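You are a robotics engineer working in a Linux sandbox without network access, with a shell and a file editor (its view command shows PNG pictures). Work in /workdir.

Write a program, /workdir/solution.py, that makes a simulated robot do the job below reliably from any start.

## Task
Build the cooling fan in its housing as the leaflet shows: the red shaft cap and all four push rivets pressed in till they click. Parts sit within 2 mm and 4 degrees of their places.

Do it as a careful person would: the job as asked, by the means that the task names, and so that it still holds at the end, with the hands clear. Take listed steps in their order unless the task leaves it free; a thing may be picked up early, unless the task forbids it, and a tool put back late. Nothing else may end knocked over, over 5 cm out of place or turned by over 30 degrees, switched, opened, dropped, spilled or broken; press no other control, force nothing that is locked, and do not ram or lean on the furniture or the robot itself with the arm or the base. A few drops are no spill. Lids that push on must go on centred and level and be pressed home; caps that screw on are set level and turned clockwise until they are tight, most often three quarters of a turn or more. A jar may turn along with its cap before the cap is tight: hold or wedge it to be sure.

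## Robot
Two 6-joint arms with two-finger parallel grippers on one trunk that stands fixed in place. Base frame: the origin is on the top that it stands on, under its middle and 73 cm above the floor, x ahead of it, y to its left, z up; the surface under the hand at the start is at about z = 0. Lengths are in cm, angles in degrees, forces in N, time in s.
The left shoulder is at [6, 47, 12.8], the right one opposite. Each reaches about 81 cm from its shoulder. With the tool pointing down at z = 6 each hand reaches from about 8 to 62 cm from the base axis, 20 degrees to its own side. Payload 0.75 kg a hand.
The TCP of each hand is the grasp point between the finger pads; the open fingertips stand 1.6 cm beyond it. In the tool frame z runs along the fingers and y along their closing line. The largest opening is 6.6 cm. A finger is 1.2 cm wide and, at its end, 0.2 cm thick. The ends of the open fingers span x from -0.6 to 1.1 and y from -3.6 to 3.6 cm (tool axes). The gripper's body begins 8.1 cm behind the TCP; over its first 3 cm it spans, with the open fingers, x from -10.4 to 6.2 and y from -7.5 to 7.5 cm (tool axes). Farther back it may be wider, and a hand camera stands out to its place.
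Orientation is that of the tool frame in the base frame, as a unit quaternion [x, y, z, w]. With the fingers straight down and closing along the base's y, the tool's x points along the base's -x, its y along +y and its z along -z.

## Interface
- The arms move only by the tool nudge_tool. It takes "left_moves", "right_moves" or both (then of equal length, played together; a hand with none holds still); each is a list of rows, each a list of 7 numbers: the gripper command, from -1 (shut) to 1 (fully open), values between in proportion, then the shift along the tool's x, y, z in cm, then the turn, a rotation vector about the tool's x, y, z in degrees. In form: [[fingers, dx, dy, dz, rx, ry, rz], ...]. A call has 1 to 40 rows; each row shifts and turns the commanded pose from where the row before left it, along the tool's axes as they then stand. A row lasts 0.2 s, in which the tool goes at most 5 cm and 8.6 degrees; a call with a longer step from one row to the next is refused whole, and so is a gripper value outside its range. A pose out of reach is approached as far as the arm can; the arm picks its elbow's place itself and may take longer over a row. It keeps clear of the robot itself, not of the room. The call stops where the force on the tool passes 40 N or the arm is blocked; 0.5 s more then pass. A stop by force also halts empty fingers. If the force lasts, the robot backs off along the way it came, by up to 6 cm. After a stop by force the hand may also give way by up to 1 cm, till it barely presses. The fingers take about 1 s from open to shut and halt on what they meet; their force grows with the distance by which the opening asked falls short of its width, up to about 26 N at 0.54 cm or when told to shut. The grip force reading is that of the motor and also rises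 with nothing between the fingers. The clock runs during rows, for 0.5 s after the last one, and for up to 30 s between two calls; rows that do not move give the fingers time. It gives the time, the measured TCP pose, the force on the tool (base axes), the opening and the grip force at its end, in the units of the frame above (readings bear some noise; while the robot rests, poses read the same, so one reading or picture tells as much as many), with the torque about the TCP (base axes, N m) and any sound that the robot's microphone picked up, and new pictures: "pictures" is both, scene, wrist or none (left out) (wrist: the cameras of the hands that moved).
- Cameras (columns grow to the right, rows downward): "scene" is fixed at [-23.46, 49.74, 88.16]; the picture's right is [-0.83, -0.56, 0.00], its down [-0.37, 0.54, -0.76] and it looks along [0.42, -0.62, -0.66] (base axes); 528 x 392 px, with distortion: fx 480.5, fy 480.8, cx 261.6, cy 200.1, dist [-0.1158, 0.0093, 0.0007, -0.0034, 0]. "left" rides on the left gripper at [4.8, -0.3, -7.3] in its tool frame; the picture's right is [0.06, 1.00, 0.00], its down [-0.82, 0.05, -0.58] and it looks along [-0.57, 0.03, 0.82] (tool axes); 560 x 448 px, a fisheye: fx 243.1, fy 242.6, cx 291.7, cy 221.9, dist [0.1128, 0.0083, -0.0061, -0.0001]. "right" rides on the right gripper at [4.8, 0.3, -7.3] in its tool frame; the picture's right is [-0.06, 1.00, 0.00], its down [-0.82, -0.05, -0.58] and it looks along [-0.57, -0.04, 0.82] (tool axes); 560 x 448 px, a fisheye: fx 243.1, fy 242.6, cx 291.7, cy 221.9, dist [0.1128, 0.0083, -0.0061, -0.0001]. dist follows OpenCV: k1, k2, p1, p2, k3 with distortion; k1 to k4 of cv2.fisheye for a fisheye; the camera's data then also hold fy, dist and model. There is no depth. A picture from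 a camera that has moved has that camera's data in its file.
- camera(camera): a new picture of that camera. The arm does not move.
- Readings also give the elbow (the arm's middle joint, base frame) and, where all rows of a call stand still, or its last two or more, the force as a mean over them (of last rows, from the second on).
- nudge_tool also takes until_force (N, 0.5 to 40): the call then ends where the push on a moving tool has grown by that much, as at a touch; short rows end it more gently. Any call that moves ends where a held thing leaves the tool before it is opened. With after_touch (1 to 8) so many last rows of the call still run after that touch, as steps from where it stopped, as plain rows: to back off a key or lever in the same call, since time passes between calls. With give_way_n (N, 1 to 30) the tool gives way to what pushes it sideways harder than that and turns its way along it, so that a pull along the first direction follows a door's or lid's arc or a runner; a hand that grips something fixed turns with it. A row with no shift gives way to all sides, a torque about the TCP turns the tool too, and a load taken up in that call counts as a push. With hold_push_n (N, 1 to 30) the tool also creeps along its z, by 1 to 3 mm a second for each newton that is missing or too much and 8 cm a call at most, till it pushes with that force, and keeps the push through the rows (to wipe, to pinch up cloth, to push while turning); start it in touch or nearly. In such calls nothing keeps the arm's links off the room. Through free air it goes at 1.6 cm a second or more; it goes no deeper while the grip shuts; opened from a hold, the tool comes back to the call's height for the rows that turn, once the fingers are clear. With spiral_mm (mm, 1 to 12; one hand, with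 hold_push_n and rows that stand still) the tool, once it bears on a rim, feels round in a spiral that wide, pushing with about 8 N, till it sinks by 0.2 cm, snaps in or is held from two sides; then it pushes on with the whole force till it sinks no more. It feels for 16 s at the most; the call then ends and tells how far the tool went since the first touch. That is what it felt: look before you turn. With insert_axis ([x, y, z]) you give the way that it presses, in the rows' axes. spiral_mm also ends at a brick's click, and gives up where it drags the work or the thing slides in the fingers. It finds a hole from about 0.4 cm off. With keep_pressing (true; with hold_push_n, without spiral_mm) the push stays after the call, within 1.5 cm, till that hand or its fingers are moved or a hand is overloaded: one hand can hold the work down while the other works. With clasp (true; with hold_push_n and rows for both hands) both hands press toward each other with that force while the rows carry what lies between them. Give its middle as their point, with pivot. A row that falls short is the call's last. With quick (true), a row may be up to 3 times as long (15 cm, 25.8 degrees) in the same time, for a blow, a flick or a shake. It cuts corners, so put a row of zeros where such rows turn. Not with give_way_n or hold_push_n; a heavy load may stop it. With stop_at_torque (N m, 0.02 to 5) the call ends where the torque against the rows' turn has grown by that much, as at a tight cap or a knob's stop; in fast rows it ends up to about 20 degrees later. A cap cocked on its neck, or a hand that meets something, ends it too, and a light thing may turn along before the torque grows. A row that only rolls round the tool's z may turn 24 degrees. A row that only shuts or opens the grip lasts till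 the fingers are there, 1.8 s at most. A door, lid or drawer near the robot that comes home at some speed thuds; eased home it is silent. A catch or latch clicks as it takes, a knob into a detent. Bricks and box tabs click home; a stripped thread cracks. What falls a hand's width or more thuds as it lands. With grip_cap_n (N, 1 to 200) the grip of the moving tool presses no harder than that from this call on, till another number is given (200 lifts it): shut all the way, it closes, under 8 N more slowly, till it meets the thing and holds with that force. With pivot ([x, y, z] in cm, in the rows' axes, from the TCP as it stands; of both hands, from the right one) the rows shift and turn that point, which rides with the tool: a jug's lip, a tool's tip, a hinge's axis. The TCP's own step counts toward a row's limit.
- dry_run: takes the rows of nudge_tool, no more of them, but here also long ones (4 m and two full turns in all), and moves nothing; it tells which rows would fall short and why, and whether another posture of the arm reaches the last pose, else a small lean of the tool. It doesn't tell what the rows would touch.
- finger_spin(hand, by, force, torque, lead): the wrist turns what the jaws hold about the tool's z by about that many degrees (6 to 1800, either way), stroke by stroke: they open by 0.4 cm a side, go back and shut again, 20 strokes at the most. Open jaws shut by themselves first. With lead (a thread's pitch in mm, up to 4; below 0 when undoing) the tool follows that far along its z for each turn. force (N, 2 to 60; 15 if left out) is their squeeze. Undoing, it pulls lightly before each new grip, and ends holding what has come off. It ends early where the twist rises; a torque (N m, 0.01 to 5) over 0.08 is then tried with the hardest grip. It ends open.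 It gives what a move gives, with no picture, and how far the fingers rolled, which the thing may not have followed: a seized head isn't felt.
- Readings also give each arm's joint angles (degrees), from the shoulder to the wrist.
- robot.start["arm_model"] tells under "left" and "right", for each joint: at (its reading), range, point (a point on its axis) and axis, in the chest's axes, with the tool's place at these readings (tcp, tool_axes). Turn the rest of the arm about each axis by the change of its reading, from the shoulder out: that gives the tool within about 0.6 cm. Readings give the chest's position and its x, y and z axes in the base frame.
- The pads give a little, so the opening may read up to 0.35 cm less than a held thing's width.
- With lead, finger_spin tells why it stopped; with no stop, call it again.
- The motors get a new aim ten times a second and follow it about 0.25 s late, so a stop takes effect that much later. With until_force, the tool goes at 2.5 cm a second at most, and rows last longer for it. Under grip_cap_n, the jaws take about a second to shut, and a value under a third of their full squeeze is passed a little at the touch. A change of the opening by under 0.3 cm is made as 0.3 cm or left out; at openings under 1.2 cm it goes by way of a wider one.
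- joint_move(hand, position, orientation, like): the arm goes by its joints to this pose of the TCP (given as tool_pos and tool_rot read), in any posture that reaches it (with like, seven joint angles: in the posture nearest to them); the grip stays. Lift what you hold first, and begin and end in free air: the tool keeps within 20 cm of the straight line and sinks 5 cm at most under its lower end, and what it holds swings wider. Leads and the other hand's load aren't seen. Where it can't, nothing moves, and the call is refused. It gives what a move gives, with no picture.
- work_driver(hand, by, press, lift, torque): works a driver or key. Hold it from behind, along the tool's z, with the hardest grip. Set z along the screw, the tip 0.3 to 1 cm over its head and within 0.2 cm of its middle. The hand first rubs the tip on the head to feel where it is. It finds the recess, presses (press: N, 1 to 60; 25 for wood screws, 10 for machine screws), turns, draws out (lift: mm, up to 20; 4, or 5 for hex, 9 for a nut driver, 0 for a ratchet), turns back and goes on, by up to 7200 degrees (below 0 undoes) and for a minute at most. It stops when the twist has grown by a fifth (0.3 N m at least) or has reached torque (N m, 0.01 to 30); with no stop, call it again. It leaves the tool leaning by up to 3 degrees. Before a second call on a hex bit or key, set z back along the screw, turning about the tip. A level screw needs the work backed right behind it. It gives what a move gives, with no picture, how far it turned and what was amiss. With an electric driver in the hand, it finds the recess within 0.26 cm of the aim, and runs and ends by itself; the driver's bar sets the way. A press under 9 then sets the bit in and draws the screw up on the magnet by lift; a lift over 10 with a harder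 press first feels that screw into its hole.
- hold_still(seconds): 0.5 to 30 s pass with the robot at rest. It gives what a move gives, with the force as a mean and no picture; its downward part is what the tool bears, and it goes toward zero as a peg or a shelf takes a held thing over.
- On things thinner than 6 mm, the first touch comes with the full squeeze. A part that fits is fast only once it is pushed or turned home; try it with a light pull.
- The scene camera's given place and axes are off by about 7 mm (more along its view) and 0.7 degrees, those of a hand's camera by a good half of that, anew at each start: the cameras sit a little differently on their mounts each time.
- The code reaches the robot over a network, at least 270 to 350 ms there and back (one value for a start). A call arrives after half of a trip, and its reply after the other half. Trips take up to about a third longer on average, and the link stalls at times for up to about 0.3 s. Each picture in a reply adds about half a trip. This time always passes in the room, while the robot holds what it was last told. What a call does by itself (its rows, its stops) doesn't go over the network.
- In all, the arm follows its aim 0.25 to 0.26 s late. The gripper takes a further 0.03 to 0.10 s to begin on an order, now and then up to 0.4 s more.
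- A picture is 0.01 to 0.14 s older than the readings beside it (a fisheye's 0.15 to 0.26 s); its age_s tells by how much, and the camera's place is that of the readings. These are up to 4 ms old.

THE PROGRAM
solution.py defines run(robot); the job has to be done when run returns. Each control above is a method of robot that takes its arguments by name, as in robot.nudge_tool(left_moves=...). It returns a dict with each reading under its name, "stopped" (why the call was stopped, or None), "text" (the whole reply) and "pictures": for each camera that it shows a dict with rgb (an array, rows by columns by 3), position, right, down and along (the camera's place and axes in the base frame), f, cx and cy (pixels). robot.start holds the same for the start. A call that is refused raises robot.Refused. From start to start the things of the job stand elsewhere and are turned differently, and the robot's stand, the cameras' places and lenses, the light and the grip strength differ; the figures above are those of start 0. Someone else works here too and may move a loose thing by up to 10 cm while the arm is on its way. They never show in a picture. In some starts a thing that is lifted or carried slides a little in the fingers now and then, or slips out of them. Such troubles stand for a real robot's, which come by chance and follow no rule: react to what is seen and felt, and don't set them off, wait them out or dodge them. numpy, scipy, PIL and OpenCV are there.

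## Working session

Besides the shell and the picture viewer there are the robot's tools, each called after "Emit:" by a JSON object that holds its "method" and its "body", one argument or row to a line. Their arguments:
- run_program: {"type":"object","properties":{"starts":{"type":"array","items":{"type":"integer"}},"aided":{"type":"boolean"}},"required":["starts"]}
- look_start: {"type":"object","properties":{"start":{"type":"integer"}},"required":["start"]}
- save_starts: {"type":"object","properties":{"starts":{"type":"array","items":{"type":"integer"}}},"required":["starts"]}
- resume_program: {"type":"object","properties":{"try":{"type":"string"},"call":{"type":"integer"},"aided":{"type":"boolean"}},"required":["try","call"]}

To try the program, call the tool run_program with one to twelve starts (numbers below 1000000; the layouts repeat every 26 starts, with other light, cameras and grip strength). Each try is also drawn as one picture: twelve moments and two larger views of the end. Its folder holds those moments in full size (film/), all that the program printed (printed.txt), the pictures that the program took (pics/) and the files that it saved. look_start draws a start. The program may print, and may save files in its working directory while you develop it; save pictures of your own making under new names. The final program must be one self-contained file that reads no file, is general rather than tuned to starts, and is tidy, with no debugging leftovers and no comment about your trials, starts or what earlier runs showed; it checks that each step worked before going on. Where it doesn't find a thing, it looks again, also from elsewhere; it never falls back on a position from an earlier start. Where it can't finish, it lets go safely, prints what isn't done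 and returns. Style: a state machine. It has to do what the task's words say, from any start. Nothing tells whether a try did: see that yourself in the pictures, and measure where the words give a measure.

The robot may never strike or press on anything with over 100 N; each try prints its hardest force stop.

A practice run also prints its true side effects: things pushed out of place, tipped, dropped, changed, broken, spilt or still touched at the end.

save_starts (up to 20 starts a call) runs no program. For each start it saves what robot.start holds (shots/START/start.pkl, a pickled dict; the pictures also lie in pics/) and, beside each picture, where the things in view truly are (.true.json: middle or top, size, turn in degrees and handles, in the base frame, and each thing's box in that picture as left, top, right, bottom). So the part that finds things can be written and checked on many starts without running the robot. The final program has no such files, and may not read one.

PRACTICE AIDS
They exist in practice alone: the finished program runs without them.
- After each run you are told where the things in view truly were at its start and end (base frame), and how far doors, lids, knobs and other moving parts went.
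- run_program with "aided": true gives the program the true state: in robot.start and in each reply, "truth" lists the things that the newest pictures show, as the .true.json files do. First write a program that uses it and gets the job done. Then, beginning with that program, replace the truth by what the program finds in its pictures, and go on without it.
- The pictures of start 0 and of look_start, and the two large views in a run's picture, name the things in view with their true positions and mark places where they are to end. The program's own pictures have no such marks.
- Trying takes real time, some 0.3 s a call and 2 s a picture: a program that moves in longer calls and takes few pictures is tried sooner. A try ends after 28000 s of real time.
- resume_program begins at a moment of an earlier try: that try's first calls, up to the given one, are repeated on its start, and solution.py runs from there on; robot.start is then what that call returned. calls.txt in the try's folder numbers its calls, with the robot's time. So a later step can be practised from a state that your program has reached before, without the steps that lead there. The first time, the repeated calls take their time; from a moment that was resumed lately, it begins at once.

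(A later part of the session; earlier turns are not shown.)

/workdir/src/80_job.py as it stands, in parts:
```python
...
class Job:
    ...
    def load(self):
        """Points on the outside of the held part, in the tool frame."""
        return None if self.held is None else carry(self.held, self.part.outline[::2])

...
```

Emit:
{"method": "run_program", "body": {
  "starts": [59,60,62,64,68,69,72,73],
  "aided": true
}}

```text
start 59: the program ran to its end; ended at 746 s after 436 calls; force stops 0; side effects: none; picture: runs/022_start59/film.png
truly, at the start (base frame, cm): fan housing middle [30.0, -7.2, 2.1], turned -99.0 degrees; fan rotor middle [31.1, -23.8, 1.2], turned -90.0 degrees; finger guard middle [30.1, -39.8, 1.4], turned 169.0 degrees; shaft cap middle [9.2, -22.6, 0.6], turned -138.0 degrees; push rivet middle [32.6, 3.7, 0.7], turned 151.0 degrees; push rivet middle [43.1, -29.1, 0.7], turned -109.0 degrees; push rivet middle [10.9, -30.6, 0.7], turned 10.0 degrees; push rivet middle [11.7, -26.3, 0.7], turned 8.0 degrees; power board leaflet middle [57.4, 35.0, 13.3], turned -90.0 degrees; pink parts pad middle [30.0, 55.5, 0.6], turned -90.0 degrees; control card middle [36.5, 17.9, 3.2], turned 180.0 degrees; cooling fan leaflet middle [55.9, -18.9, 13.3], turned -89.0 degrees; cartridge fuse middle [28.5, 17.8, 1.7], turned -90.0 degrees; rivet rack middle [19.0, -9.0, 0.8], turned -90.0 degrees; cartridge fuse middle [22.5, 17.8, 1.7], turned -90.0 degrees; finned rectifier middle [37.0, 11.3, 3.0], turned 0.0 degrees
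truly, at the end (base frame, cm): fan housing middle [30.2, -7.1, 2.1], turned -101.0 degrees; fan rotor middle [30.2, -7.1, 2.2], turned -98.0 degrees; finger guard middle [30.2, -7.1, 4.9], turned -101.0 degrees; shaft cap middle [30.2, -7.1, 4.0], turned -162.0 degrees; push rivet middle [34.4, -13.2, 4.0], turned 138.0 degrees; push rivet middle [36.4, -2.9, 4.0], turned -38.0 degrees; push rivet middle [26.0, -0.9, 4.0], turned -40.0 degrees; push rivet middle [24.1, -11.2, 4.0], turned -60.0 degrees; cooling fan leaflet middle [55.9, -18.9, 13.3], turned -89.0 degrees; power board leaflet middle [57.4, 35.0, 13.3], turned -90.0 degrees; pink parts pad middle [30.0, 55.5, 0.6], turned -90.0 degrees; control card middle [36.5, 17.9, 3.2], turned 180.0 degrees; cartridge fuse middle [28.5, 17.8, 1.7], turned -90.0 degrees; cartridge fuse middle [22.5, 17.8, 1.7], turned -90.0 degrees; finned rectifier middle [37.0, 11.3, 3.0], turned 0.0 degrees; grey parts pad middle [30.0, 14.5, 1.1], turned -90.0 degrees
The fan is built.

start 60: the program ran to its end; ended at 737 s after 412 calls; force stops 0; side effects: none; picture: runs/022_start60/film.png
truly, at the start (base frame, cm): fan housing middle [37.6, -1.5, 2.1], turned 71.0 degrees; fan rotor middle [36.1, -21.9, 1.2], turned -93.0 degrees; finger guard middle [27.4, -38.0, 1.4], turned -101.0 degrees; shaft cap middle [42.5, -39.7, 0.6], turned 132.0 degrees; push rivet middle [25.8, -23.2, 0.7], turned -33.0 degrees; push rivet middle [23.6, -1.3, 0.7], turned 17.0 degrees; push rivet middle [17.8, -34.5, 0.7], turned 116.0 degrees; push rivet middle [23.6, -6.3, 0.7], turned -34.0 degrees; power board leaflet middle [57.4, 35.0, 13.3], turned -90.0 degrees; pink parts pad middle [30.0, 55.5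, 0.6], turned -90.0 degrees; cooling fan leaflet middle [57.5, -23.4, 13.3], turned -89.0 degrees; control card middle [36.5, 17.9, 3.2], turned 180.0 degrees; cartridge fuse middle [28.5, 17.8, 1.7], turned -90.0 degrees; cartridge fuse middle [22.5, 17.8, 1.7], turned -90.0 degrees; finned rectifier middle [37.0, 11.3, 3.0], turned 0.0 degrees; grey parts pad middle [30.0, 14.5, 1.1], turned -90.0 degrees
truly, at the end (base frame, cm): fan housing middle [37.8, -1.7, 2.1], turned 70.0 degrees; fan rotor middle [37.8, -1.7, 2.2], turned -62.0 degrees; finger guard middle [37.8, -1.7, 4.9], turned 160.0 degrees; shaft cap middle [37.8, -1.7, 4.0], turned -172.0 degrees; push rivet middle [34.6, 5.0, 4.0], turned -71.0 degrees; push rivet middle [31.1, -4.9, 4.0], turned -51.0 degrees; push rivet middle [41.0, -8.5, 4.0], turned -34.0 degrees; push rivet middle [44.5, 1.4, 4.0], turned -149.0 degrees; cooling fan leaflet middle [57.5, -23.4, 13.3], turned -89.0 degrees; power board leaflet middle [57.4, 35.0, 13.3], turned -90.0 degrees; pink parts pad middle [30.0, 55.5, 0.6], turned -90.0 degrees; control card middle [36.5, 17.9, 3.2], turned 180.0 degrees; cartridge fuse middle [28.5, 17.8, 1.7], turned -90.0 degrees; cartridge fuse middle [22.5, 17.8, 1.7], turned -90.0 degrees; finned rectifier middle [37.0, 11.3, 3.0], turned 0.0 degrees; grey parts pad middle [30.0, 14.5, 1.1], turned -90.0 degrees
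SET_DOWN: stopped in row 3 (right hand): the held thing left the tool; the commanded pose is now the measured one
The fan is built.

start 62: the program ran to its end; ended at 670 s after 374 calls; force stops 0; side effects: none; picture: runs/022_start62/film.png
truly, at the start (base frame, cm): fan housing middle [35.6, -5.4, 2.1], turned 89.0 degrees; fan rotor middle [39.2, -23.8, 1.2], turned -92.0 degrees; finger guard middle [32.0, -39.6, 1.4], turned 24.0 degrees; shaft cap middle [43.6, -37.1, 0.6], turned 116.0 degrees; push rivet middle [19.2, -2.2, 0.7], turned 148.0 degrees; push rivet middle [20.6, -27.4, 0.7], turned 137.0 degrees; push rivet middle [11.4, 1.1, 0.7], turned -43.0 degrees; push rivet middle [30.5, -18.0, 0.7], turned -51.0 degrees; board transformer middle [34.0, 11.2, 2.9], turned 0.0 degrees; terminal block middle [27.0, 11.2, 2.0], turned -90.0 degrees; rivet rack middle [24.0, -9.0, 0.8], turned -90.0 degrees; finned rectifier middle [42.0, 11.3, 3.0], turned 0.0 degrees; grey parts pad middle [35.0, 14.5, 1.1], turned -90.0 degrees; cartridge fuse middle [27.5, 17.8, 1.7], turned -90.0 degrees; cartridge fuse middle [33.5, 17.8, 1.7], turned -90.0 degrees; control card middle [41.5, 17.9, 3.2], turned 180.0 degrees
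truly, at the end (base frame, cm): fan housing middle [35.2, -5.2, 2.1], turned 88.0 degrees; fan rotor middle [35.3, -5.2, 2.2], turned -61.0 degrees; finger guard middle [35.2, -5.2, 4.9], turned -1.0 degrees; shaft cap middle [35.2, -5.2, 4.0], turned -155.0 degrees; push rivet middle [30.1, 0.2, 4.0], turned -172.0 degrees; push rivet middle [29.8, -10.3, 4.0], turned 153.0 degrees; push rivet middle [40.3, -10.6, 4.0], turned -52.0 degrees; push rivet middle [40.6, -0.1, 4.0], turned -77.0 degrees; cooling fan leaflet middle [58.0, -27.2, 13.3], turned -89.0 degrees; pink parts pad middle [35.0, 55.5, 0.6], turned -90.0 degrees; control card middle [41.5, 17.9, 3.2], turned 180.0 degrees; power board leaflet middle [62.4, 35.0, 13.3], turned -90.0 degrees; cartridge fuse middle [33.5, 17.8, 1.7], turned -90.0 degrees; cartridge fuse middle [27.5, 17.8, 1.7], turned -90.0 degrees; grey parts pad middle [35.0, 14.5, 1.1], turned -90.0 degrees; board transformer middle [34.0, 11.2, 2.9], turned 0.0 degrees
The fan is built.

start 64: the program ran to its end; ended at 628 s after 361 calls; force stops 0; side effects: none; picture: runs/022_start64/film.png
truly, at the start (base frame, cm): fan housing middle [36.8, -3.4, 2.1], turned -161.0 degrees; fan rotor middle [31.3, -18.4, 1.2], turned -89.0 degrees; finger guard middle [37.8, -40.6, 1.4], turned -145.0 degrees; shaft cap middle [6.9, -23.5, 0.6], turned 83.0 degrees; push rivet middle [9.8, -11.6, 0.7], turned -39.0 degrees; push rivet middle [35.5, -26.6, 0.7], turned -13.0 degrees; push rivet middle [13.3, -26.3, 0.7], turned 172.0 degrees; push rivet middle [26.3, 1.7, 0.7], turned 104.0 degrees; power board leaflet middle [57.4, 35.0, 13.3], turned -90.0 degrees; pink parts pad middle [30.0, 55.5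, 0.6], turned -90.0 degrees; control card middle [36.5, 17.9, 3.2], turned 180.0 degrees; cooling fan leaflet middle [57.4, -22.0, 13.3], turned -90.0 degrees; cartridge fuse middle [28.5, 17.8, 1.7], turned -90.0 degrees; cartridge fuse middle [22.5, 17.8, 1.7], turned -90.0 degrees; grey parts pad middle [30.0, 14.5, 1.1], turned -90.0 degrees; finned rectifier middle [37.0, 11.3, 3.0], turned 0.0 degrees
truly, at the end (base frame, cm): fan housing middle [36.6, -3.7, 2.1], turned -161.0 degrees; fan rotor middle [36.6, -3.6, 2.2], turned -67.0 degrees; finger guard middle [36.6, -3.6, 4.9], turned -161.0 degrees; shaft cap middle [36.6, -3.7, 4.0], turned 38.0 degrees; push rivet middle [39.8, 3.0, 4.0], turned -98.0 degrees; push rivet middle [43.3, -6.9, 4.0], turned -90.0 degrees; push rivet middle [29.9, -0.5, 4.0], turned -165.0 degrees; push rivet middle [33.4, -10.4, 4.0], turned 162.0 degrees; power board leaflet middle [57.4, 35.0, 13.3], turned -90.0 degrees; cooling fan leaflet middle [57.4, -22.0, 13.3], turned -90.0 degrees; pink parts pad middle [30.0, 55.5, 0.6], turned -90.0 degrees; control card middle [36.5, 17.9, 3.2], turned 180.0 degrees; cartridge fuse middle [28.5, 17.8, 1.7], turned -90.0 degrees; cartridge fuse middle [22.5, 17.8, 1.7], turned -90.0 degrees; grey parts pad middle [30.0, 14.5, 1.1], turned -90.0 degrees; finned rectifier middle [37.0, 11.3, 3.0], turned 0.0 degrees
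The fan is built.

start 68: the program ran to its end; ended at 915 s after 513 calls; force stops 0; side effects: none; picture: runs/022_start68/film.png
truly, at the start (base frame, cm): fan housing middle [34.8, -5.1, 2.1], turned -68.0 degrees; fan rotor middle [36.0, -22.2, 1.2], turned -88.0 degrees; finger guard middle [32.4, -37.7, 1.4], turned -56.0 degrees; shaft cap middle [10.5, -5.6, 0.6], turned 37.0 degrees; push rivet middle [13.8, -30.4, 0.7], turned 99.0 degrees; push rivet middle [11.2, -20.1, 0.7], turned -178.0 degrees; push rivet middle [23.1, -8.8, 0.7], turned -97.0 degrees; push rivet middle [15.0, -12.0, 0.7], turned 114.0 degrees; power board leaflet middle [57.4, 35.0, 13.3], turned -90.0 degrees; pink parts pad middle [30.0, 55.5, 0.6], turned -90.0 degrees; cooling fan leaflet middle [55.9, -29.9, 13.3], turned -86.0 degrees; control card middle [36.5, 17.9, 3.2], turned 180.0 degrees; cartridge fuse middle [28.5, 17.8, 1.7], turned -90.0 degrees; cartridge fuse middle [22.5, 17.8, 1.7], turned -90.0 degrees; grey parts pad middle [30.0, 14.5, 1.1], turned -90.0 degrees; finned rectifier middle [37.0, 11.3, 3.0], turned 0.0 degrees
truly, at the end (base frame, cm): fan housing middle [35.3, -4.9, 2.1], turned -68.0 degrees; fan rotor middle [35.4, -4.9, 2.2], turned -65.0 degrees; finger guard middle [35.4, -4.9, 4.9], turned -68.0 degrees; shaft cap middle [35.3, -4.9, 4.0], turned 14.0 degrees; push rivet middle [28.5, -2.0, 4.0], turned -150.0 degrees; push rivet middle [32.4, -11.7, 4.0], turned 161.0 degrees; push rivet middle [42.2, -7.7, 4.0], turned 163.0 degrees; push rivet middle [38.2, 2.0, 4.0], turned -180.0 degrees; cooling fan leaflet middle [55.9, -29.9, 13.3], turned -86.0 degrees; power board leaflet middle [57.4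, 35.0, 13.3], turned -90.0 degrees; pink parts pad middle [30.0, 55.5, 0.6], turned -90.0 degrees; control card middle [36.5, 17.9, 3.2], turned 180.0 degrees; cartridge fuse middle [28.5, 17.8, 1.7], turned -90.0 degrees; cartridge fuse middle [22.5, 17.8, 1.7], turned -90.0 degrees; grey parts pad middle [30.0, 14.5, 1.1], turned -90.0 degrees; finned rectifier middle [37.0, 11.3, 3.0], turned 0.0 degrees
ALIGN: the finger guard is not seen in the fingers
CARRY: stopped in row 6 (right hand): the held thing left the tool; the commanded pose is now the measured one
The fan is built.

start 69: the program ran to its end; ended at 804 s after 489 calls; force stops 0; side effects: none; picture: runs/022_start69/film.png
truly, at the start (base frame, cm): fan housing middle [41.3, -3.5, 2.1], turned -23.0 degrees; fan rotor middle [41.9, -22.0, 1.2], turned -95.0 degrees; finger guard middle [27.6, -42.7, 1.4], turned -134.0 degrees; shaft cap middle [42.1, -34.2, 0.6], turned -63.0 degrees; push rivet middle [17.5, -2.3, 0.7], turned -126.0 degrees; push rivet middle [31.1, -27.1, 0.7], turned 102.0 degrees; push rivet middle [29.0, 4.7, 0.7], turned 36.0 degrees; push rivet middle [12.3, 1.5, 0.7], turned 4.0 degrees; board transformer middle [34.0, 11.2, 2.9], turned 0.0 degrees; terminal block middle [27.0, 11.2, 2.0], turned -90.0 degrees; rivet rack middle [24.0, -9.0, 0.8], turned -90.0 degrees; finned rectifier middle [42.0, 11.3, 3.0], turned 0.0 degrees; grey parts pad middle [35.0, 14.5, 1.1], turned -90.0 degrees; cartridge fuse middle [27.5, 17.8, 1.7], turned -90.0 degrees; cartridge fuse middle [33.5, 17.8, 1.7], turned -90.0 degrees; control card middle [41.5, 17.9, 3.2], turned 180.0 degrees
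truly, at the end (base frame, cm): fan housing middle [35.4, -3.3, 2.1], turned -20.0 degrees; fan rotor middle [35.4, -3.3, 2.2], turned -62.0 degrees; finger guard middle [35.4, -3.3, 4.9], turned 160.0 degrees; shaft cap middle [35.4, -3.3, 4.0], turned -21.0 degrees; push rivet middle [38.6, -10.0, 4.0], turned -18.0 degrees; push rivet middle [42.1, -0.1, 4.0], turned -170.0 degrees; push rivet middle [32.2, 3.4, 4.0], turned -74.0 degrees; push rivet middle [28.7, -6.5, 4.0], turned -73.0 degrees; cooling fan leaflet middle [61.8, -25.0, 13.3], turned -92.0 degrees; pink parts pad middle [35.0, 55.5, 0.6], turned -90.0 degrees; control card middle [41.5, 17.9, 3.2], turned 180.0 degrees; power board leaflet middle [62.4, 35.0, 13.3], turned -90.0 degrees; cartridge fuse middle [33.5, 17.8, 1.7], turned -90.0 degrees; cartridge fuse middle [27.5, 17.8, 1.7], turned -90.0 degrees; grey parts pad middle [35.0, 14.5, 1.1], turned -90.0 degrees; board transformer middle [34.0, 11.2, 2.9], turned 0.0 degrees
The fan is built.

start 72: the program ran to its end; ended at 690 s after 389 calls; force stops 0; side effects: none; picture: runs/022_start72/film.png
truly, at the start (base frame, cm): fan housing middle [30.2, -0.8, 2.1], turned -92.0 degrees; fan rotor middle [37.4, -22.4, 1.2], turned -107.0 degrees; finger guard middle [29.7, -43.4, 1.4], turned -113.0 degrees; shaft cap middle [28.0, -17.9, 0.6], turned -150.0 degrees; push rivet middle [25.1, -27.6, 0.7], turned -153.0 degrees; push rivet middle [19.2, -24.0, 0.7], turned 34.0 degrees; push rivet middle [25.0, -31.4, 0.7], turned 4.0 degrees; push rivet middle [12.1, -17.2, 0.7], turned -164.0 degrees; pink parts pad middle [30.0, 55.5, 0.6], turned -90.0 degrees; power board leaflet middle [57.4,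 35.0, 13.3], turned -90.0 degrees; control card middle [36.5, 17.9, 3.2], turned 180.0 degrees; cartridge fuse middle [28.5, 17.8, 1.7], turned -90.0 degrees; cartridge fuse middle [22.5, 17.8, 1.7], turned -90.0 degrees; grey parts pad middle [30.0, 14.5, 1.1], turned -90.0 degrees; finned rectifier middle [37.0, 11.3, 3.0], turned 0.0 degrees; cooling fan leaflet middle [57.4, -22.0, 13.3], turned -90.0 degrees
truly, at the end (base frame, cm): fan housing middle [30.2, -0.9, 2.1], turned -92.0 degrees; fan rotor middle [30.2, -0.9, 2.2], turned -74.0 degrees; finger guard middle [30.2, -1.0, 4.9], turned -2.0 degrees; shaft cap middle [30.2, -0.9, 4.0], turned -137.0 degrees; push rivet middle [24.7, -5.9, 4.0], turned -15.0 degrees; push rivet middle [35.7, 4.1, 4.0], turned -39.0 degrees; push rivet middle [35.2, -6.4, 4.0], turned -39.0 degrees; push rivet middle [25.2, 4.5, 4.0], turned -13.0 degrees; pink parts pad middle [30.0, 55.5, 0.6], turned -90.0 degrees; power board leaflet middle [57.4, 35.0, 13.3], turned -90.0 degrees; cooling fan leaflet middle [57.4, -22.0, 13.3], turned -90.0 degrees; control card middle [36.5, 17.9, 3.2], turned 180.0 degrees; cartridge fuse middle [28.5, 17.8, 1.7], turned -90.0 degrees; cartridge fuse middle [22.5, 17.8, 1.7], turned -90.0 degrees; grey parts pad middle [30.0, 14.5, 1.1], turned -90.0 degrees; finned rectifier middle [37.0, 11.3, 3.0], turned 0.0 degrees
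SET_DOWN: stopped in row 1 (right hand): the held thing left the tool; the commanded pose is now the measured one
The fan is built.

start 73: the program ran to its end; ended at 690 s after 425 calls; force stops 0; side effects: none; picture: runs/022_start73/film.png
truly, at the start (base frame, cm): fan housing middle [35.2, -2.2, 2.1], turned -107.0 degrees; fan rotor middle [36.4, -20.4, 1.2], turned -84.0 degrees; finger guard middle [36.4, -35.7, 1.4], turned 83.0 degrees; shaft cap middle [24.8, -21.6, 0.6], turned -31.0 degrees; push rivet middle [24.9, 1.8, 0.7], turned 75.0 degrees; push rivet middle [27.0, -15.6, 0.7], turned -14.0 degrees; push rivet middle [14.0, -34.0, 0.7], turned 90.0 degrees; push rivet middle [12.2, 0.3, 0.7], turned 33.0 degrees; board transformer middle [29.0, 11.2, 2.9], turned 0.0 degrees; finned rectifier middle [37.0, 11.3, 3.0], turned 0.0 degrees; terminal block middle [22.0, 11.2, 2.0], turned -90.0 degrees; rivet rack middle [19.0, -9.0, 0.8], turned -90.0 degrees; grey parts pad middle [30.0, 14.5, 1.1], turned -90.0 degrees; control card middle [36.5, 17.9, 3.2], turned 180.0 degrees; cartridge fuse middle [28.5, 17.8, 1.7], turned -90.0 degrees; cartridge fuse middle [22.5, 17.8, 1.7], turned -90.0 degrees
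truly, at the end (base frame, cm): fan housing middle [34.7, -2.7, 2.1], turned -104.0 degrees; fan rotor middle [34.8, -2.7, 2.2], turned -65.0 degrees; finger guard middle [34.7, -2.7, 4.9], turned -14.0 degrees; shaft cap middle [34.7, -2.7, 4.0], turned -30.0 degrees; push rivet middle [28.4, -6.5, 4.0], turned -144.0 degrees; push rivet middle [41.1, 1.1, 4.0], turned -166.0 degrees; push rivet middle [38.5, -9.0, 4.1], turned -50.0 degrees; push rivet middle [30.9, 3.7, 4.0], turned -44.0 degrees; cooling fan leaflet middle [55.3, -23.7, 13.3], turned -90.0 degrees; power board leaflet middle [57.4, 35.0, 13.3], turned -90.0 degrees; pink parts pad middle [30.0, 55.5, 0.6], turned -90.0 degrees; control card middle [36.5, 17.9, 3.2], turned 180.0 degrees; cartridge fuse middle [28.5, 17.8, 1.7], turned -90.0 degrees; cartridge fuse middle [22.5, 17.8, 1.7], turned -90.0 degrees; grey parts pad middle [30.0, 14.5, 1.1], turned -90.0 degrees; finned rectifier middle [37.0, 11.3, 3.0], turned 0.0 degrees
The fan is built.
```

```bash
cd /workdir; python dev/summ.py 022 | cut -c1-260; echo; grep -n "T fan housing" runs/022_start69/out.txt | head; grep -n "SLIDE\|SURVEY\|REVISIT\|CALIB" runs/022_start69/out.txt; echo; awk '/CARRY push rivet/{c++} c>=1' runs/022_start73/out.txt | grep "INSERT\|lower\|bear\|head_edges\|T push rivet .* 4\.[0-9] \|T fan" | grep -v "lower .* \(0.40\|0.10\|1.10\|0.80\) " | cut -c1-120
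```

```text
022_start59 END 436 cpu 21 The fan is built. {} snap 15,15,6,6,9 a_cap 0.96 a_gua 0.91 a_riv 0.84 a_rot 0.85 c_cap 1.00 c_gua 0.93 c_hea 0.71 c_hub 0.95 fan 0.72 fanN 20.00 held 0.58
022_start60 END 412 cpu 29 The fan is built. {'SEEK': 1, 'RECOVER': 1} snap 9,12,12,6,6 a_cap 1.00 a_gua 0.96 a_riv 0.80 a_rot 0.88 c_cap 0.98 c_gua 0.93 c_hea 0.75 c_hub 0.95 fan 0.78 fanN 10.00 held 0.62
       !! TROUBLE 294 stopped in row 3 (right hand): the held thing left the tool; the comma | width 0.0 | ['stopped in row 3 (right hand): the held ']
022_start62 END 374 cpu 20 The fan is built. {} snap 9,6,12,6,6 a_cap 0.95 a_gua 0.82 a_riv 0.81 a_rot 0.85 c_cap 1.00 c_gua 0.78 c_hea 0.70 c_hub 0.82 fan 0.69 fanN 11.00 held 0.55
022_start64 END 361 cpu 20 The fan is built. {} snap 6,12,6,9,6 a_cap 1.00 a_gua 0.90 a_riv 0.70 a_rot 0.89 c_cap 1.00 c_gua 0.84 c_hea 0.75 c_hub 0.93 fan 0.76 fanN 18.00 held 0.34
022_start68 END 513 cpu 116 The fan is built. {'SEEK': 2, 'ALIGN': 9, 'RECOVER': 2} snap 6,9,6,6,6 a_cap 1.00 a_gua 0.88 a_riv 0.28 a_rot 0.87 c_cap 1.00 c_gua 0.86 c_hea 0.79 c_hub 0.93 fan 0.68 fanN 18.00 held 0.31
       !! TROUBLE 161 the finger guard is not seen in the fingers | width 3.12 | []
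       !! TROUBLE 187 stopped in row 6 (right hand): the held thing left the tool; the comma | width 0.0 | ['stopped in row 6 (right hand): the held ']
022_start69 END 489 cpu 26 The fan is built. {'SURVEY': 2, 'CALIBRATE': 2, 'ALIGN': 11} snap 19,9,9,6,6 a_cap 0.93 a_gua 0.91 a_riv 0.80 a_rot 0.89 c_cap 1.00 c_gua 0.87 c_hea 0.67 c_hub 0.97 fan 0.61 fanN 15.00 held 0.46
022_start72 END 389 cpu 30 The fan is built. {'SEEK': 1, 'RECOVER': 1} snap 9,9,9,6,3 a_cap 0.98 a_gua 0.90 a_riv 0.72 a_rot 0.92 c_cap 1.00 c_gua 0.85 c_hea 0.67 c_hub 0.93 fan 0.74 fanN 18.00 held 0.64
       !! TROUBLE 332 stopped in row 1 (right hand): the held thing left the tool; the comma | width 0.0 | ['stopped in row 1 (right hand): the held ']
022_start73 END 425 cpu 21 The fan is built. {} snap 6,9,9,9,15 a_cap 0.96 a_gua 0.89 a_riv 0.73 a_rot 0.89 c_cap 0.98 c_gua 0.86 c_hea 0.62 c_hub 0.93 fan 0.77 fanN 14.00 held 0.48

2:   T fan housing 41.3 -3.5 2.1 -23.0 0 [0.0, 4.2]
17:   T fan housing 35.2 -3.1 2.1 -21.0 0 [0.0, 4.2]
155:   T fan housing 35.1 -3.6 2.1 -20.0 0 [0.0, 4.2]
335:   T fan housing 35.3 -3.4 2.1 -19.0 0 [0.0, 4.2]
13:12 SURVEY rotor t=18
15:36 CALIBRATE rotor t=52
18:42 SURVEY rotor t=70
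20:67 CALIBRATE rotor t=111

212 INSERT push rivet t=350
  lower 215 0.50 [0.08 0.09 0.64] [1.3, 1.3, 3.3]
  lower 216 0.20 [0.11 0.07 0.43] [2.4, 1.4, 2.3]
  lower 217 -0.10 [0.13 0.09 0.22] [1.1, 1.1, 4.0]
   T push rivet 41.7 1.3 4.1 -167.0 1 [3.0, 5.1]
  bear 3 [0.12 0.13 0.21] [0.9, 1.1, 8.8]
  bear 6 [0.05 0.09 0.21] [4.5, 4.5, 9.3]
  bear 9 [-0.07  0.06  0.12] [3.2, 2.3, 12.3] heard: snap
  bear 0 [-0.03  0.03  0.12] [-1.0, -2.2, 4.6]
   T fan rotor 35.0 -2.3 2.2 -68.0 0 [1.0, 3.4]
  search 224 head_edges 15 0.62 at [40.91  1.7   4.08] d [-0.    0.07  0.12  0.02  0.06 -0.  ]
  lower 242 -0.10 [-0.04  0.06  0.02] [-0.5, 0.6, 6.2]
   T push rivet 31.2 4.4 7.5 -48.0 1 [6.4, 8.6]
   T push rivet 31.4 4.1 5.4 -47.0 1 [4.4, 6.5]
266 INSERT push rivet t=441
  lower 269 0.50 [0.08 0.07 0.69] [-2.5, -0.9, 2.9]
  lower 270 0.20 [0.02 0.09 0.26] [0.5, 1.4, 2.6]
  lower 271 -0.10 [0.01 0.2  0.24] [-1.0, -0.7, 6.9]
   T push rivet 31.4 4.2 4.1 -48.0 1 [3.0, 5.1]
  bear 3 [0.03 0.13 0.23] [-1.6, 0.6, 9.6]
  bear 6 [0.04 0.09 0.21] [3.3, 8.5, 11.9]
  bear 9 [ 0.06 -0.11  0.1 ] [-0.9, 3.8, 15.2] heard: snap
  bear 0 [ 0.04 -0.09  0.11] [-0.4, -1.2, 4.7]
   T fan housing 35.0 -2.5 2.1 -106.0 0 [0.0, 4.2]
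   T push rivet 41.5 1.1 4.0 -168.0 0 [2.9, 5.0]
  search 278 head_edges 18 0.75 at [30.87  4.32  4.06] d [-0.01  0.04  0.14 -0.04 -0.01 -0.  ]
  lower 296 -0.10 [0.09 0.12 0.03] [0.1, 1.6, 6.9]
330 INSERT push rivet t=542
  lower 333 0.50 [0.1  0.04 0.66] [0.8, 0.9, 2.3]
  lower 334 0.20 [0.08 0.12 0.34] [0.2, 0.9, 2.3]
  lower 335 -0.10 [0.1  0.13 0.18] [0.1, 0.3, 4.4]
   T push rivet 38.7 -9.0 4.1 -53.0 0 [3.0, 5.1]
  bear 3 [0.1  0.14 0.15] [0.4, 2.7, 10.8]
  bear 6 [0.11 0.11 0.14] [0.0, 3.3, 13.1]
  bear 9 [ 0.09 -0.02  0.09] [-3.0, 5.7, 15.1] heard: snap
  bear 0 [0.14 0.07 0.18] [-0.4, -1.3, 5.7] heard: pop
   T fan rotor 35.2 -2.5 2.2 -68.0 0 [1.0, 3.4]
   T push rivet 31.6 4.0 4.0 -47.0 0 [2.9, 5.0]
  search 342 head_edges 17 0.71 at [38.24 -8.7   4.1 ] d [ 0.    0.06  0.15  0.01 -0.02  0.  ]
  lower 363 -0.10 [0.1  0.26 0.25] [-3.2, -1.8, 11.0]
  lower 387 -0.10 [-0.01  0.03  0.14] [-0.7, 0.7, 8.4]
409 INSERT push rivet t=659
  lower 412 0.50 [0.03 0.09 0.89] [0.8, 0.8, 1.7]
  lower 413 0.20 [0.02 0.01 0.66] [1.9, 3.1, 4.0]
   T push rivet 28.5 -6.2 4.6 -142.0 1 [3.6, 5.7]
  bear 3 [-0.1  -0.13  0.14] [1.7, 1.6, 6.3]
  bear 6 [-0.12 -0.14  0.13] [3.5, 3.6, 7.3]
  bear 9 [-0.24 -0.27  0.1 ] [2.9, 2.4, 10.5]
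  bear 12 [-0.26 -0.29  0.1 ] [3.6, 2.3, 15.1]
  bear 15 [-0.34 -0.3   0.03] [4.5, 5.6, 18.8] heard: snap
  bear 0 [-0.1  -0.25  0.02] [-0.9, -1.9, 2.9]
   T fan housing 34.7 -2.7 2.1 -104.0 0 [0.0, 4.2]
   T fan rotor 34.8 -2.7 2.2 -66.0 0 [1.0, 3.4]
   T push rivet 28.4 -6.5 4.0 -143.0 1 [2.9, 5.0]
   T push rivet 41.1 1.1 4.0 -167.0 0 [2.9, 5.0]
   T push rivet 38.5 -9.0 4.1 -50.0 0 [3.0, 5.1]
   T push rivet 30.9 3.7 4.0 -45.0 0 [2.9, 5.0]
  search 422 head_edges 19 0.79 at [27.78 -6.08  4.15] d [ 0.04  0.03  0.19  0.03  0.05 -0.  ]
```

```bash
cd /workdir; awk '/GRASP finger guard/{c++} c==1' runs/022_start68/out.txt | head -24 | cut -c1-170; ls runs/022_start73/film runs/022_start73
```

```text
146 GRASP finger guard t=277
  settled 4 [ 0.04 -0.06 -0.06] [-0.06  0.06  0.07]
  settled 3 [-0.06 -0.04  0.05] [0.06 0.13 0.95]
  grip 156 3.16 32.5
  held 158 ['114 0.58', '114 0.59'] [-0.    0.01 -0.07  0.96 -0.21  0.29] w 3.16
   T finger guard 32.5 -37.6 4.3 -56.0 0 [2.9, 5.7]
158 CARRY finger guard t=292
  go 160 [49. 33. 64.  5. 83. 73.] cost -0.69/-0.69 miss [-0.5   0.19  0.31]
   T finger guard 37.9 -6.4 7.9 -66.0 1 [6.4, 9.4]
160 ALIGN finger guard t=298
  held 161 ['45 0.24', '59 0.31'] [0. 0. 0. 0. 0. 0.] w 3.12
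  fit_fan 161 42 0.95 [-0.   -0.03  0.   -0.01  0.02 -0.08]
  !! TROUBLE 161 the finger guard is not seen in the fingers | width 3.12 | []
161 RECOVER finger guard t=299
  grip 162 3.12 33.1
   T finger guard 37.9 -6.3 9.7 -67.0 1 [8.1, 11.2]
164 SET_DOWN finger guard t=303
  go 166 [ 38.  10. 111.   5.  59.  64.] cost 0.36/0.36 miss [ 0.18  0.33 -0.  ]
  lower 167 0.40 [0.   0.19 0.63] [0.0, 0.7, 4.8]
  lower 168 0.10 [0.02 0.2  0.59] [-2.0, 0.3, 13.0]
   T finger guard 33.6 -22.8 1.4 -68.0 0 [0.0, 2.7]
170 CHOOSE finger guard t=312
170 APPROACH finger guard t=312
  go 173 [ 38.   9. 110.   5.  62.  66.] cost 0.06/0.06 miss [-0.13 -0.15  0.19]
runs/022_start73:
calls.txt
film
film.png
log.pkl
out.txt
pics
printed.txt
solution.py

runs/022_start73/film:
00_0s.png
01_24s.png
02_69s.png
03_97s.png
04_135s.png
05_168s.png
06_232s.png
07_288s.png
08_356s.png
09_444s.png
10_613s.png
11_690s.png
```

```bash
cd /workdir; grep -ho "heard: .*" runs/0*/out.txt | sed 's/[]'"'"'].*//' | sort | uniq -c; grep -n "pop" runs/0*/out.txt | cut -c1-140; python - <<'EOF'
import pickle,glob,collections,re
log=pickle.load(open('/workdir/runs/022_start73/log.pkl','rb'))
for i in range(334,342):
    n,k,o=log[i]; print(i,n,o['t'],o['right_tool_pos'],o['right_ft_force'],o['right_ft_torque'],o['right_grip_width'],[l for l in o['text'].split('\n') if not l.startswith(('left','right','chest','t:'))],[ (t['centre'],t['tilt'],t['foot_top_z']) for t in o.get('truth') or [] if t['name']=='push rivet' and t['centre'][0]>37 and t['centre'][1]<-5])
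c=collections.Counter()
for f in glob.glob('/workdir/runs/0*/log.pkl'):
    try: L=pickle.load(open(f,'rb'))
    except Exception: continue
    for n,k,o in L:
        for l in o.get('text','').split('\n'):
            if 'heard' in l: c[l]+=1
print(c)
print(log[338][2].keys())
EOF
```

```text
      5 heard: pop
    186 heard: snap
runs/016_start6/out.txt:173:  bear 0 [-0.1   0.01  0.74] [-0.4, 2.1, -0.9] heard: pop
runs/016_start6/out.txt:264:  bear 0 [-0.03  0.01  0.15] [-1.0, -1.6, 1.6] heard: pop
runs/020_start9/out.txt:384:  bear 0 [-0.11 -0.12  0.05] [4.7, 1.6, 3.2] heard: pop
runs/021_start36/out.txt:339:  bear 0 [0.07 0.08 0.1 ] [-0.4, -1.9, 5.3] heard: pop
runs/022_start73/out.txt:295:  bear 0 [0.14 0.07 0.18] [-0.4, -1.3, 5.7] heard: pop
334 nudge_tool 547.2 [39.01, -10.08, 5.47] [0.2, 0.9, 2.3] [-0.05, 0.11, 0.01] 1.18 [] [([38.7, -9.0, 4.2], 0, [3.2, 5.3])]
335 nudge_tool 548.4 [39.04, -10.07, 5.31] [0.1, 0.3, 4.4] [-0.05, 0.06, 0.06] 1.18 [] [([38.7, -9.0, 4.1], 0, [3.0, 5.1])]
336 nudge_tool 550.2 [39.03, -10.06, 5.29] [0.4, 2.7, 10.8] [0.2, 0.23, 0.07] 1.18 [] [([38.7, -9.0, 4.1], 0, [3.0, 5.1])]
337 nudge_tool 552.0 [39.01, -10.06, 5.31] [0.0, 3.3, 13.1] [0.31, 0.25, 0.01] 1.18 [] [([38.7, -9.1, 4.1], 1, [3.0, 5.1])]
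338 nudge_tool 553.8 [38.99, -10.15, 5.28] [-3.0, 5.7, 15.1] [0.27, 0.22, -0.14] 1.18 ['heard: snap'] [([38.6, -9.2, 4.0], 2, [2.9, 5.1])]
339 nudge_tool 555.6 [39.08, -10.14, 5.31] [-0.4, -1.3, 5.7] [-0.05, 0.05, 0.04] 1.18 ['heard: pop'] [([38.7, -9.1, 4.1], 1, [3.0, 5.1])]
340 nudge_tool 557.5 [39.08, -10.14, 5.32] [0.8, 0.5, -1.0] [-0.03, 0.05, -0.02] 1.89 [] [([38.7, -9.1, 4.1], 0, [3.0, 5.1])]
341 nudge_tool 559.1 [39.16, -10.06, 8.09] [-0.5, -1.0, -3.7] [0.05, -0.07, 0.01] 1.89 [] [([38.7, -9.1, 4.1], 0, [3.0, 5.1])]
Counter({'heard: snap': 183, 'heard: pop': 6, 'heard: thud': 1})
dict_keys(['stopped', 'text', 't', 'left_tool_pos', 'left_tool_rot', 'left_ft_force', 'left_ft_torque', 'left_grip_width', 'left_grasp_force', 'left_joint angles', 'left_elbow', 'right_tool_pos', 'right_tool_rot', 'right_ft_force', 'right_ft_torque', 'right_grip_width', 'right_grasp_force', 'right_joint angles', 'right_elbow', "right joints allow a turn about the tool's z of", 'chest position', 'chest axes', 'heard', 'truth', 'pictures'])
```

```bash
cd /workdir; python - <<'EOF'
import pickle,glob,numpy as np
from scipy.spatial.transform import Rotation as R
np.set_printoptions(precision=2,suppress=True)
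rows=[]
for f in sorted(glob.glob('/workdir/runs/0*/log.pkl')):
    try: L=pickle.load(open(f,'rb'))
    except Exception: continue
    for i,(n,k,o) in enumerate(L):
        if o.get('heard') and 'pop' in str(o['heard']):
            print(f.split('/')[-2],i,repr(o['heard']),'w',o['right_grip_width'])
            for q in L[i-2:i+2]:
                q=q[2]; print('   ',q['right_tool_pos'],R.from_quat(q['right_tool_rot']).as_euler('zyx',degrees=True),q['right_ft_force'],q['right_ft_torque'],q.get('heard'))
            end=[t for _,_,q in L[-8:] for t in q.get('truth') or [] if t['name'] in('push rivet','shaft cap')]
            print('    end',sorted({(t['name'][-3:],*t['centre']) for t in end}))
EOF
grep -n -B9 -A3 pop runs/016_start6/out.txt | grep "lower\|bear\|PRESS\|CHECK\|PUSH" | cut -c1-110
```

```text
011_start0 105 'pop' w 1.48
    [30.48, -2.99, 4.89] [-176.56  -12.26 -179.05] [-3.8, 0.1, 26.1] [0.14, 0.35, 0.0] None
    [30.48, -2.98, 4.88] [-177.06  -11.58 -179.36] [-4.5, 2.5, 28.1] [0.02, 0.38, 0.0] None
    [30.51, -3.0, 5.06] [-174.68  -14.84 -177.34] [-1.9, -5.8, -0.4] [-0.02, -0.06, 0.1] pop
    [30.52, -2.99, 5.07] [-174.56  -14.84 -177.32] [-1.6, -5.2, -0.7] [-0.01, -0.08, 0.08] None
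    end [('cap', 29.9, -3.1, 4.1), ('vet', 14.9, -23.2, 0.7), ('vet', 19.6, 4.3, 0.7), ('vet', 24.3, -21.1, 0.7), ('vet', 39.9, -8.2, 0.7)]
016_start6 214 'pop' w 1.17
    [40.73, -5.64, 5.64] [ 43.12  22.78 159.1 ] [3.8, -0.7, 12.3] [-0.22, -0.37, 0.04] None
    [40.67, -5.58, 5.63] [ 43.24  21.5  159.86] [4.6, -2.7, 14.6] [0.0, -0.4, 0.09] snap
    [41.02, -5.68, 6.26] [ 42.59  26.39 156.57] [-0.4, 2.1, -0.9] [0.06, 0.03, -0.02] pop
    [41.07, -5.71, 6.31] [ 42.53  26.47 156.43] [-0.8, -1.8, -1.2] [0.09, 0.06, 0.01] None
    end [('cap', 37.0, -10.9, 4.0), ('vet', 31.3, -6.1, 4.1), ('vet', 41.8, -5.3, 4.1), ('vet', 42.6, -15.7, 4.0), ('vet', 45.3, -1.3, 0.7)]
016_start6 296 'pop' w 1.17
    [30.86, -7.25, 5.69] [ 16.05  31.5  171.48] [3.7, 1.1, 12.9] [-0.05, -0.36, 0.01] None
    [30.85, -7.23, 5.63] [ 16.6   30.8  171.79] [6.4, 5.4, 17.1] [-0.15, -0.33, 0.18] snap
    [30.97, -7.18, 5.69] [ 14.66  33.53 170.86] [-1.0, -1.6, 1.6] [0.11, 0.08, 0.04] pop
    [31.01, -7.2, 5.67] [ 14.66  33.53 170.86] [-0.5, 0.3, 1.3] [0.01, 0.02, -0.07] None
    end [('cap', 37.0, -10.9, 4.0), ('vet', 31.3, -6.1, 4.1), ('vet', 41.8, -5.3, 4.1), ('vet', 42.6, -15.7, 4.0), ('vet', 45.3, -1.3, 0.7)]
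020_start9 533 'pop' w 1.18
    [44.09, -7.94, 5.56] [-107.8    -9.28 -147.29] [-1.8, 1.6, 8.5] [0.33, 0.01, -0.12] None
    [44.11, -7.99, 5.49] [-108.53   -8.9  -148.23] [-3.2, 2.2, 13.0] [0.31, 0.11, -0.16] snap
    [44.12, -8.0, 5.46] [-105.79   -9.74 -145.91] [4.7, 1.6, 3.2] [-0.13, 0.07, 0.08] pop
    [44.11, -7.97, 5.42] [-105.74   -9.66 -145.79] [2.8, 2.8, 0.8] [-0.06, 0.05, 0.03] snap
    end [('cap', 39.2, -1.1, 4.0), ('cap', 39.2, -1.0, 4.0), ('cap', 39.3, -1.0, 4.0), ('vet', 33.5, -5.8, 4.0), ('vet', 33.5, -5.7, 4.0), ('vet', 33.5, -5.7, 4.1), ('vet', 34.4, 4.6, 4.0), ('vet', 34.5, 4.8, 4.0), ('vet', 34.6, 4.8, 4.0), ('vet', 43.9, -6.8, 4.0), ('vet', 43.9, -6.7, 4.0), ('vet', 44.9, 3.7, 4.0), ('vet', 45.0, 3.7, 4.0), ('vet', 45.1, 3.7, 4.0)]
021_start36 409 'pop' w 1.15
    [29.05, -10.56, 5.66] [ 29.63  30.03 162.08] [3.9, 1.2, 14.7] [-0.13, -0.4, 0.05] None
    [29.04, -10.59, 5.62] [ 29.86  29.05 162.67] [7.7, 1.3, 18.9] [-0.37, -0.18, 0.1] snap
    [29.0, -10.51, 5.68] [ 28.95  31.15 161.58] [-0.4, -1.9, 5.3] [0.0, 0.05, -0.03] pop
    [28.88, -10.5, 5.55] [ 28.92  31.21 161.33] [-0.3, 0.1, 4.0] [-0.01, -0.03, -0.02] None
    end [('cap', 35.3, -5.5, 4.0), ('cap', 35.4, -5.5, 4.0), ('vet', 29.9, -10.5, 4.0), ('vet', 29.9, -10.5, 4.1), ('vet', 29.9, -10.4, 4.1), ('vet', 30.3, 0.0, 4.0), ('vet', 30.4, 0.0, 4.0), ('vet', 40.4, -11.0, 4.0), ('vet', 40.8, -0.5, 4.0), ('vet', 40.9, -0.5, 4.0)]
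022_start73 339 'pop' w 1.18
    [39.01, -10.06, 5.31] [-114.7   -13.9  -149.07] [0.0, 3.3, 13.1] [0.31, 0.25, 0.01] None
    [38.99, -10.15, 5.28] [-115.67  -13.79 -149.97] [-3.0, 5.7, 15.1] [0.27, 0.22, -0.14] snap
    [39.08, -10.14, 5.31] [-113.16  -14.54 -148.02] [-0.4, -1.3, 5.7] [-0.05, 0.05, 0.04] pop
    [39.08, -10.14, 5.32] [-113.16  -14.54 -148.02] [0.8, 0.5, -1.0] [-0.03, 0.05, -0.02] None
    end [('cap', 34.6, -2.8, 4.0), ('cap', 34.7, -2.7, 4.0), ('vet', 28.2, -6.5, 4.0), ('vet', 28.4, -6.5, 4.0), ('vet', 30.9, 3.6, 4.0), ('vet', 30.9, 3.7, 4.0), ('vet', 38.3, -9.2, 4.1), ('vet', 38.5, -9.0, 4.1), ('vet', 41.1, 0.9, 4.0), ('vet', 41.1, 1.1, 4.0)]
164-  lower 207 0.50 [ 0.05 -0.    0.47] [-4.1, -8.0, 0.4]
165-  lower 208 0.30 [0.1  0.03 0.41] [4.7, 7.7, -1.1]
167-208 PRESS push rivet t=378
168-  bear 3 [-0.11  0.06  0.03] [3.1, 2.9, 1.2]
169-  bear 6 [-0.21  0.06  0.04] [2.5, 1.2, 4.4]
170-  bear 9 [-0.32  0.07  0.03] [7.8, 7.4, 9.4]
171-  bear 12 [-0.53  0.11 -0.  ] [3.8, -0.7, 12.3]
172-  bear 15 [-0.64  0.18 -0.05] [4.6, -2.7, 14.6] heard: snap
173:  bear 0 [-0.1   0.01  0.74] [-0.4, 2.1, -0.9] heard: pop
255-  lower 289 0.80 [-0.06  0.08  1.05] [-0.8, 1.5, 1.3]
256-  lower 290 0.50 [-0.02  0.03  0.81] [-0.4, 0.8, 1.9]
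257-  lower 291 0.30 [0.02 0.08 0.45] [-0.3, 1.1, 1.3]
259-291 PRESS push rivet t=522
260-  bear 3 [0.02 0.07 0.32] [2.7, 4.5, 8.3]
261-  bear 6 [-0.06  0.04  0.22] [2.3, 0.9, 9.9]
262-  bear 9 [-0.2  -0.04  0.12] [3.7, 1.1, 12.9]
263-  bear 12 [-0.23 -0.01  0.05] [6.4, 5.4, 17.1] heard: snap
264:  bear 0 [-0.03  0.01  0.15] [-1.0, -1.6, 1.6] heard: pop
```

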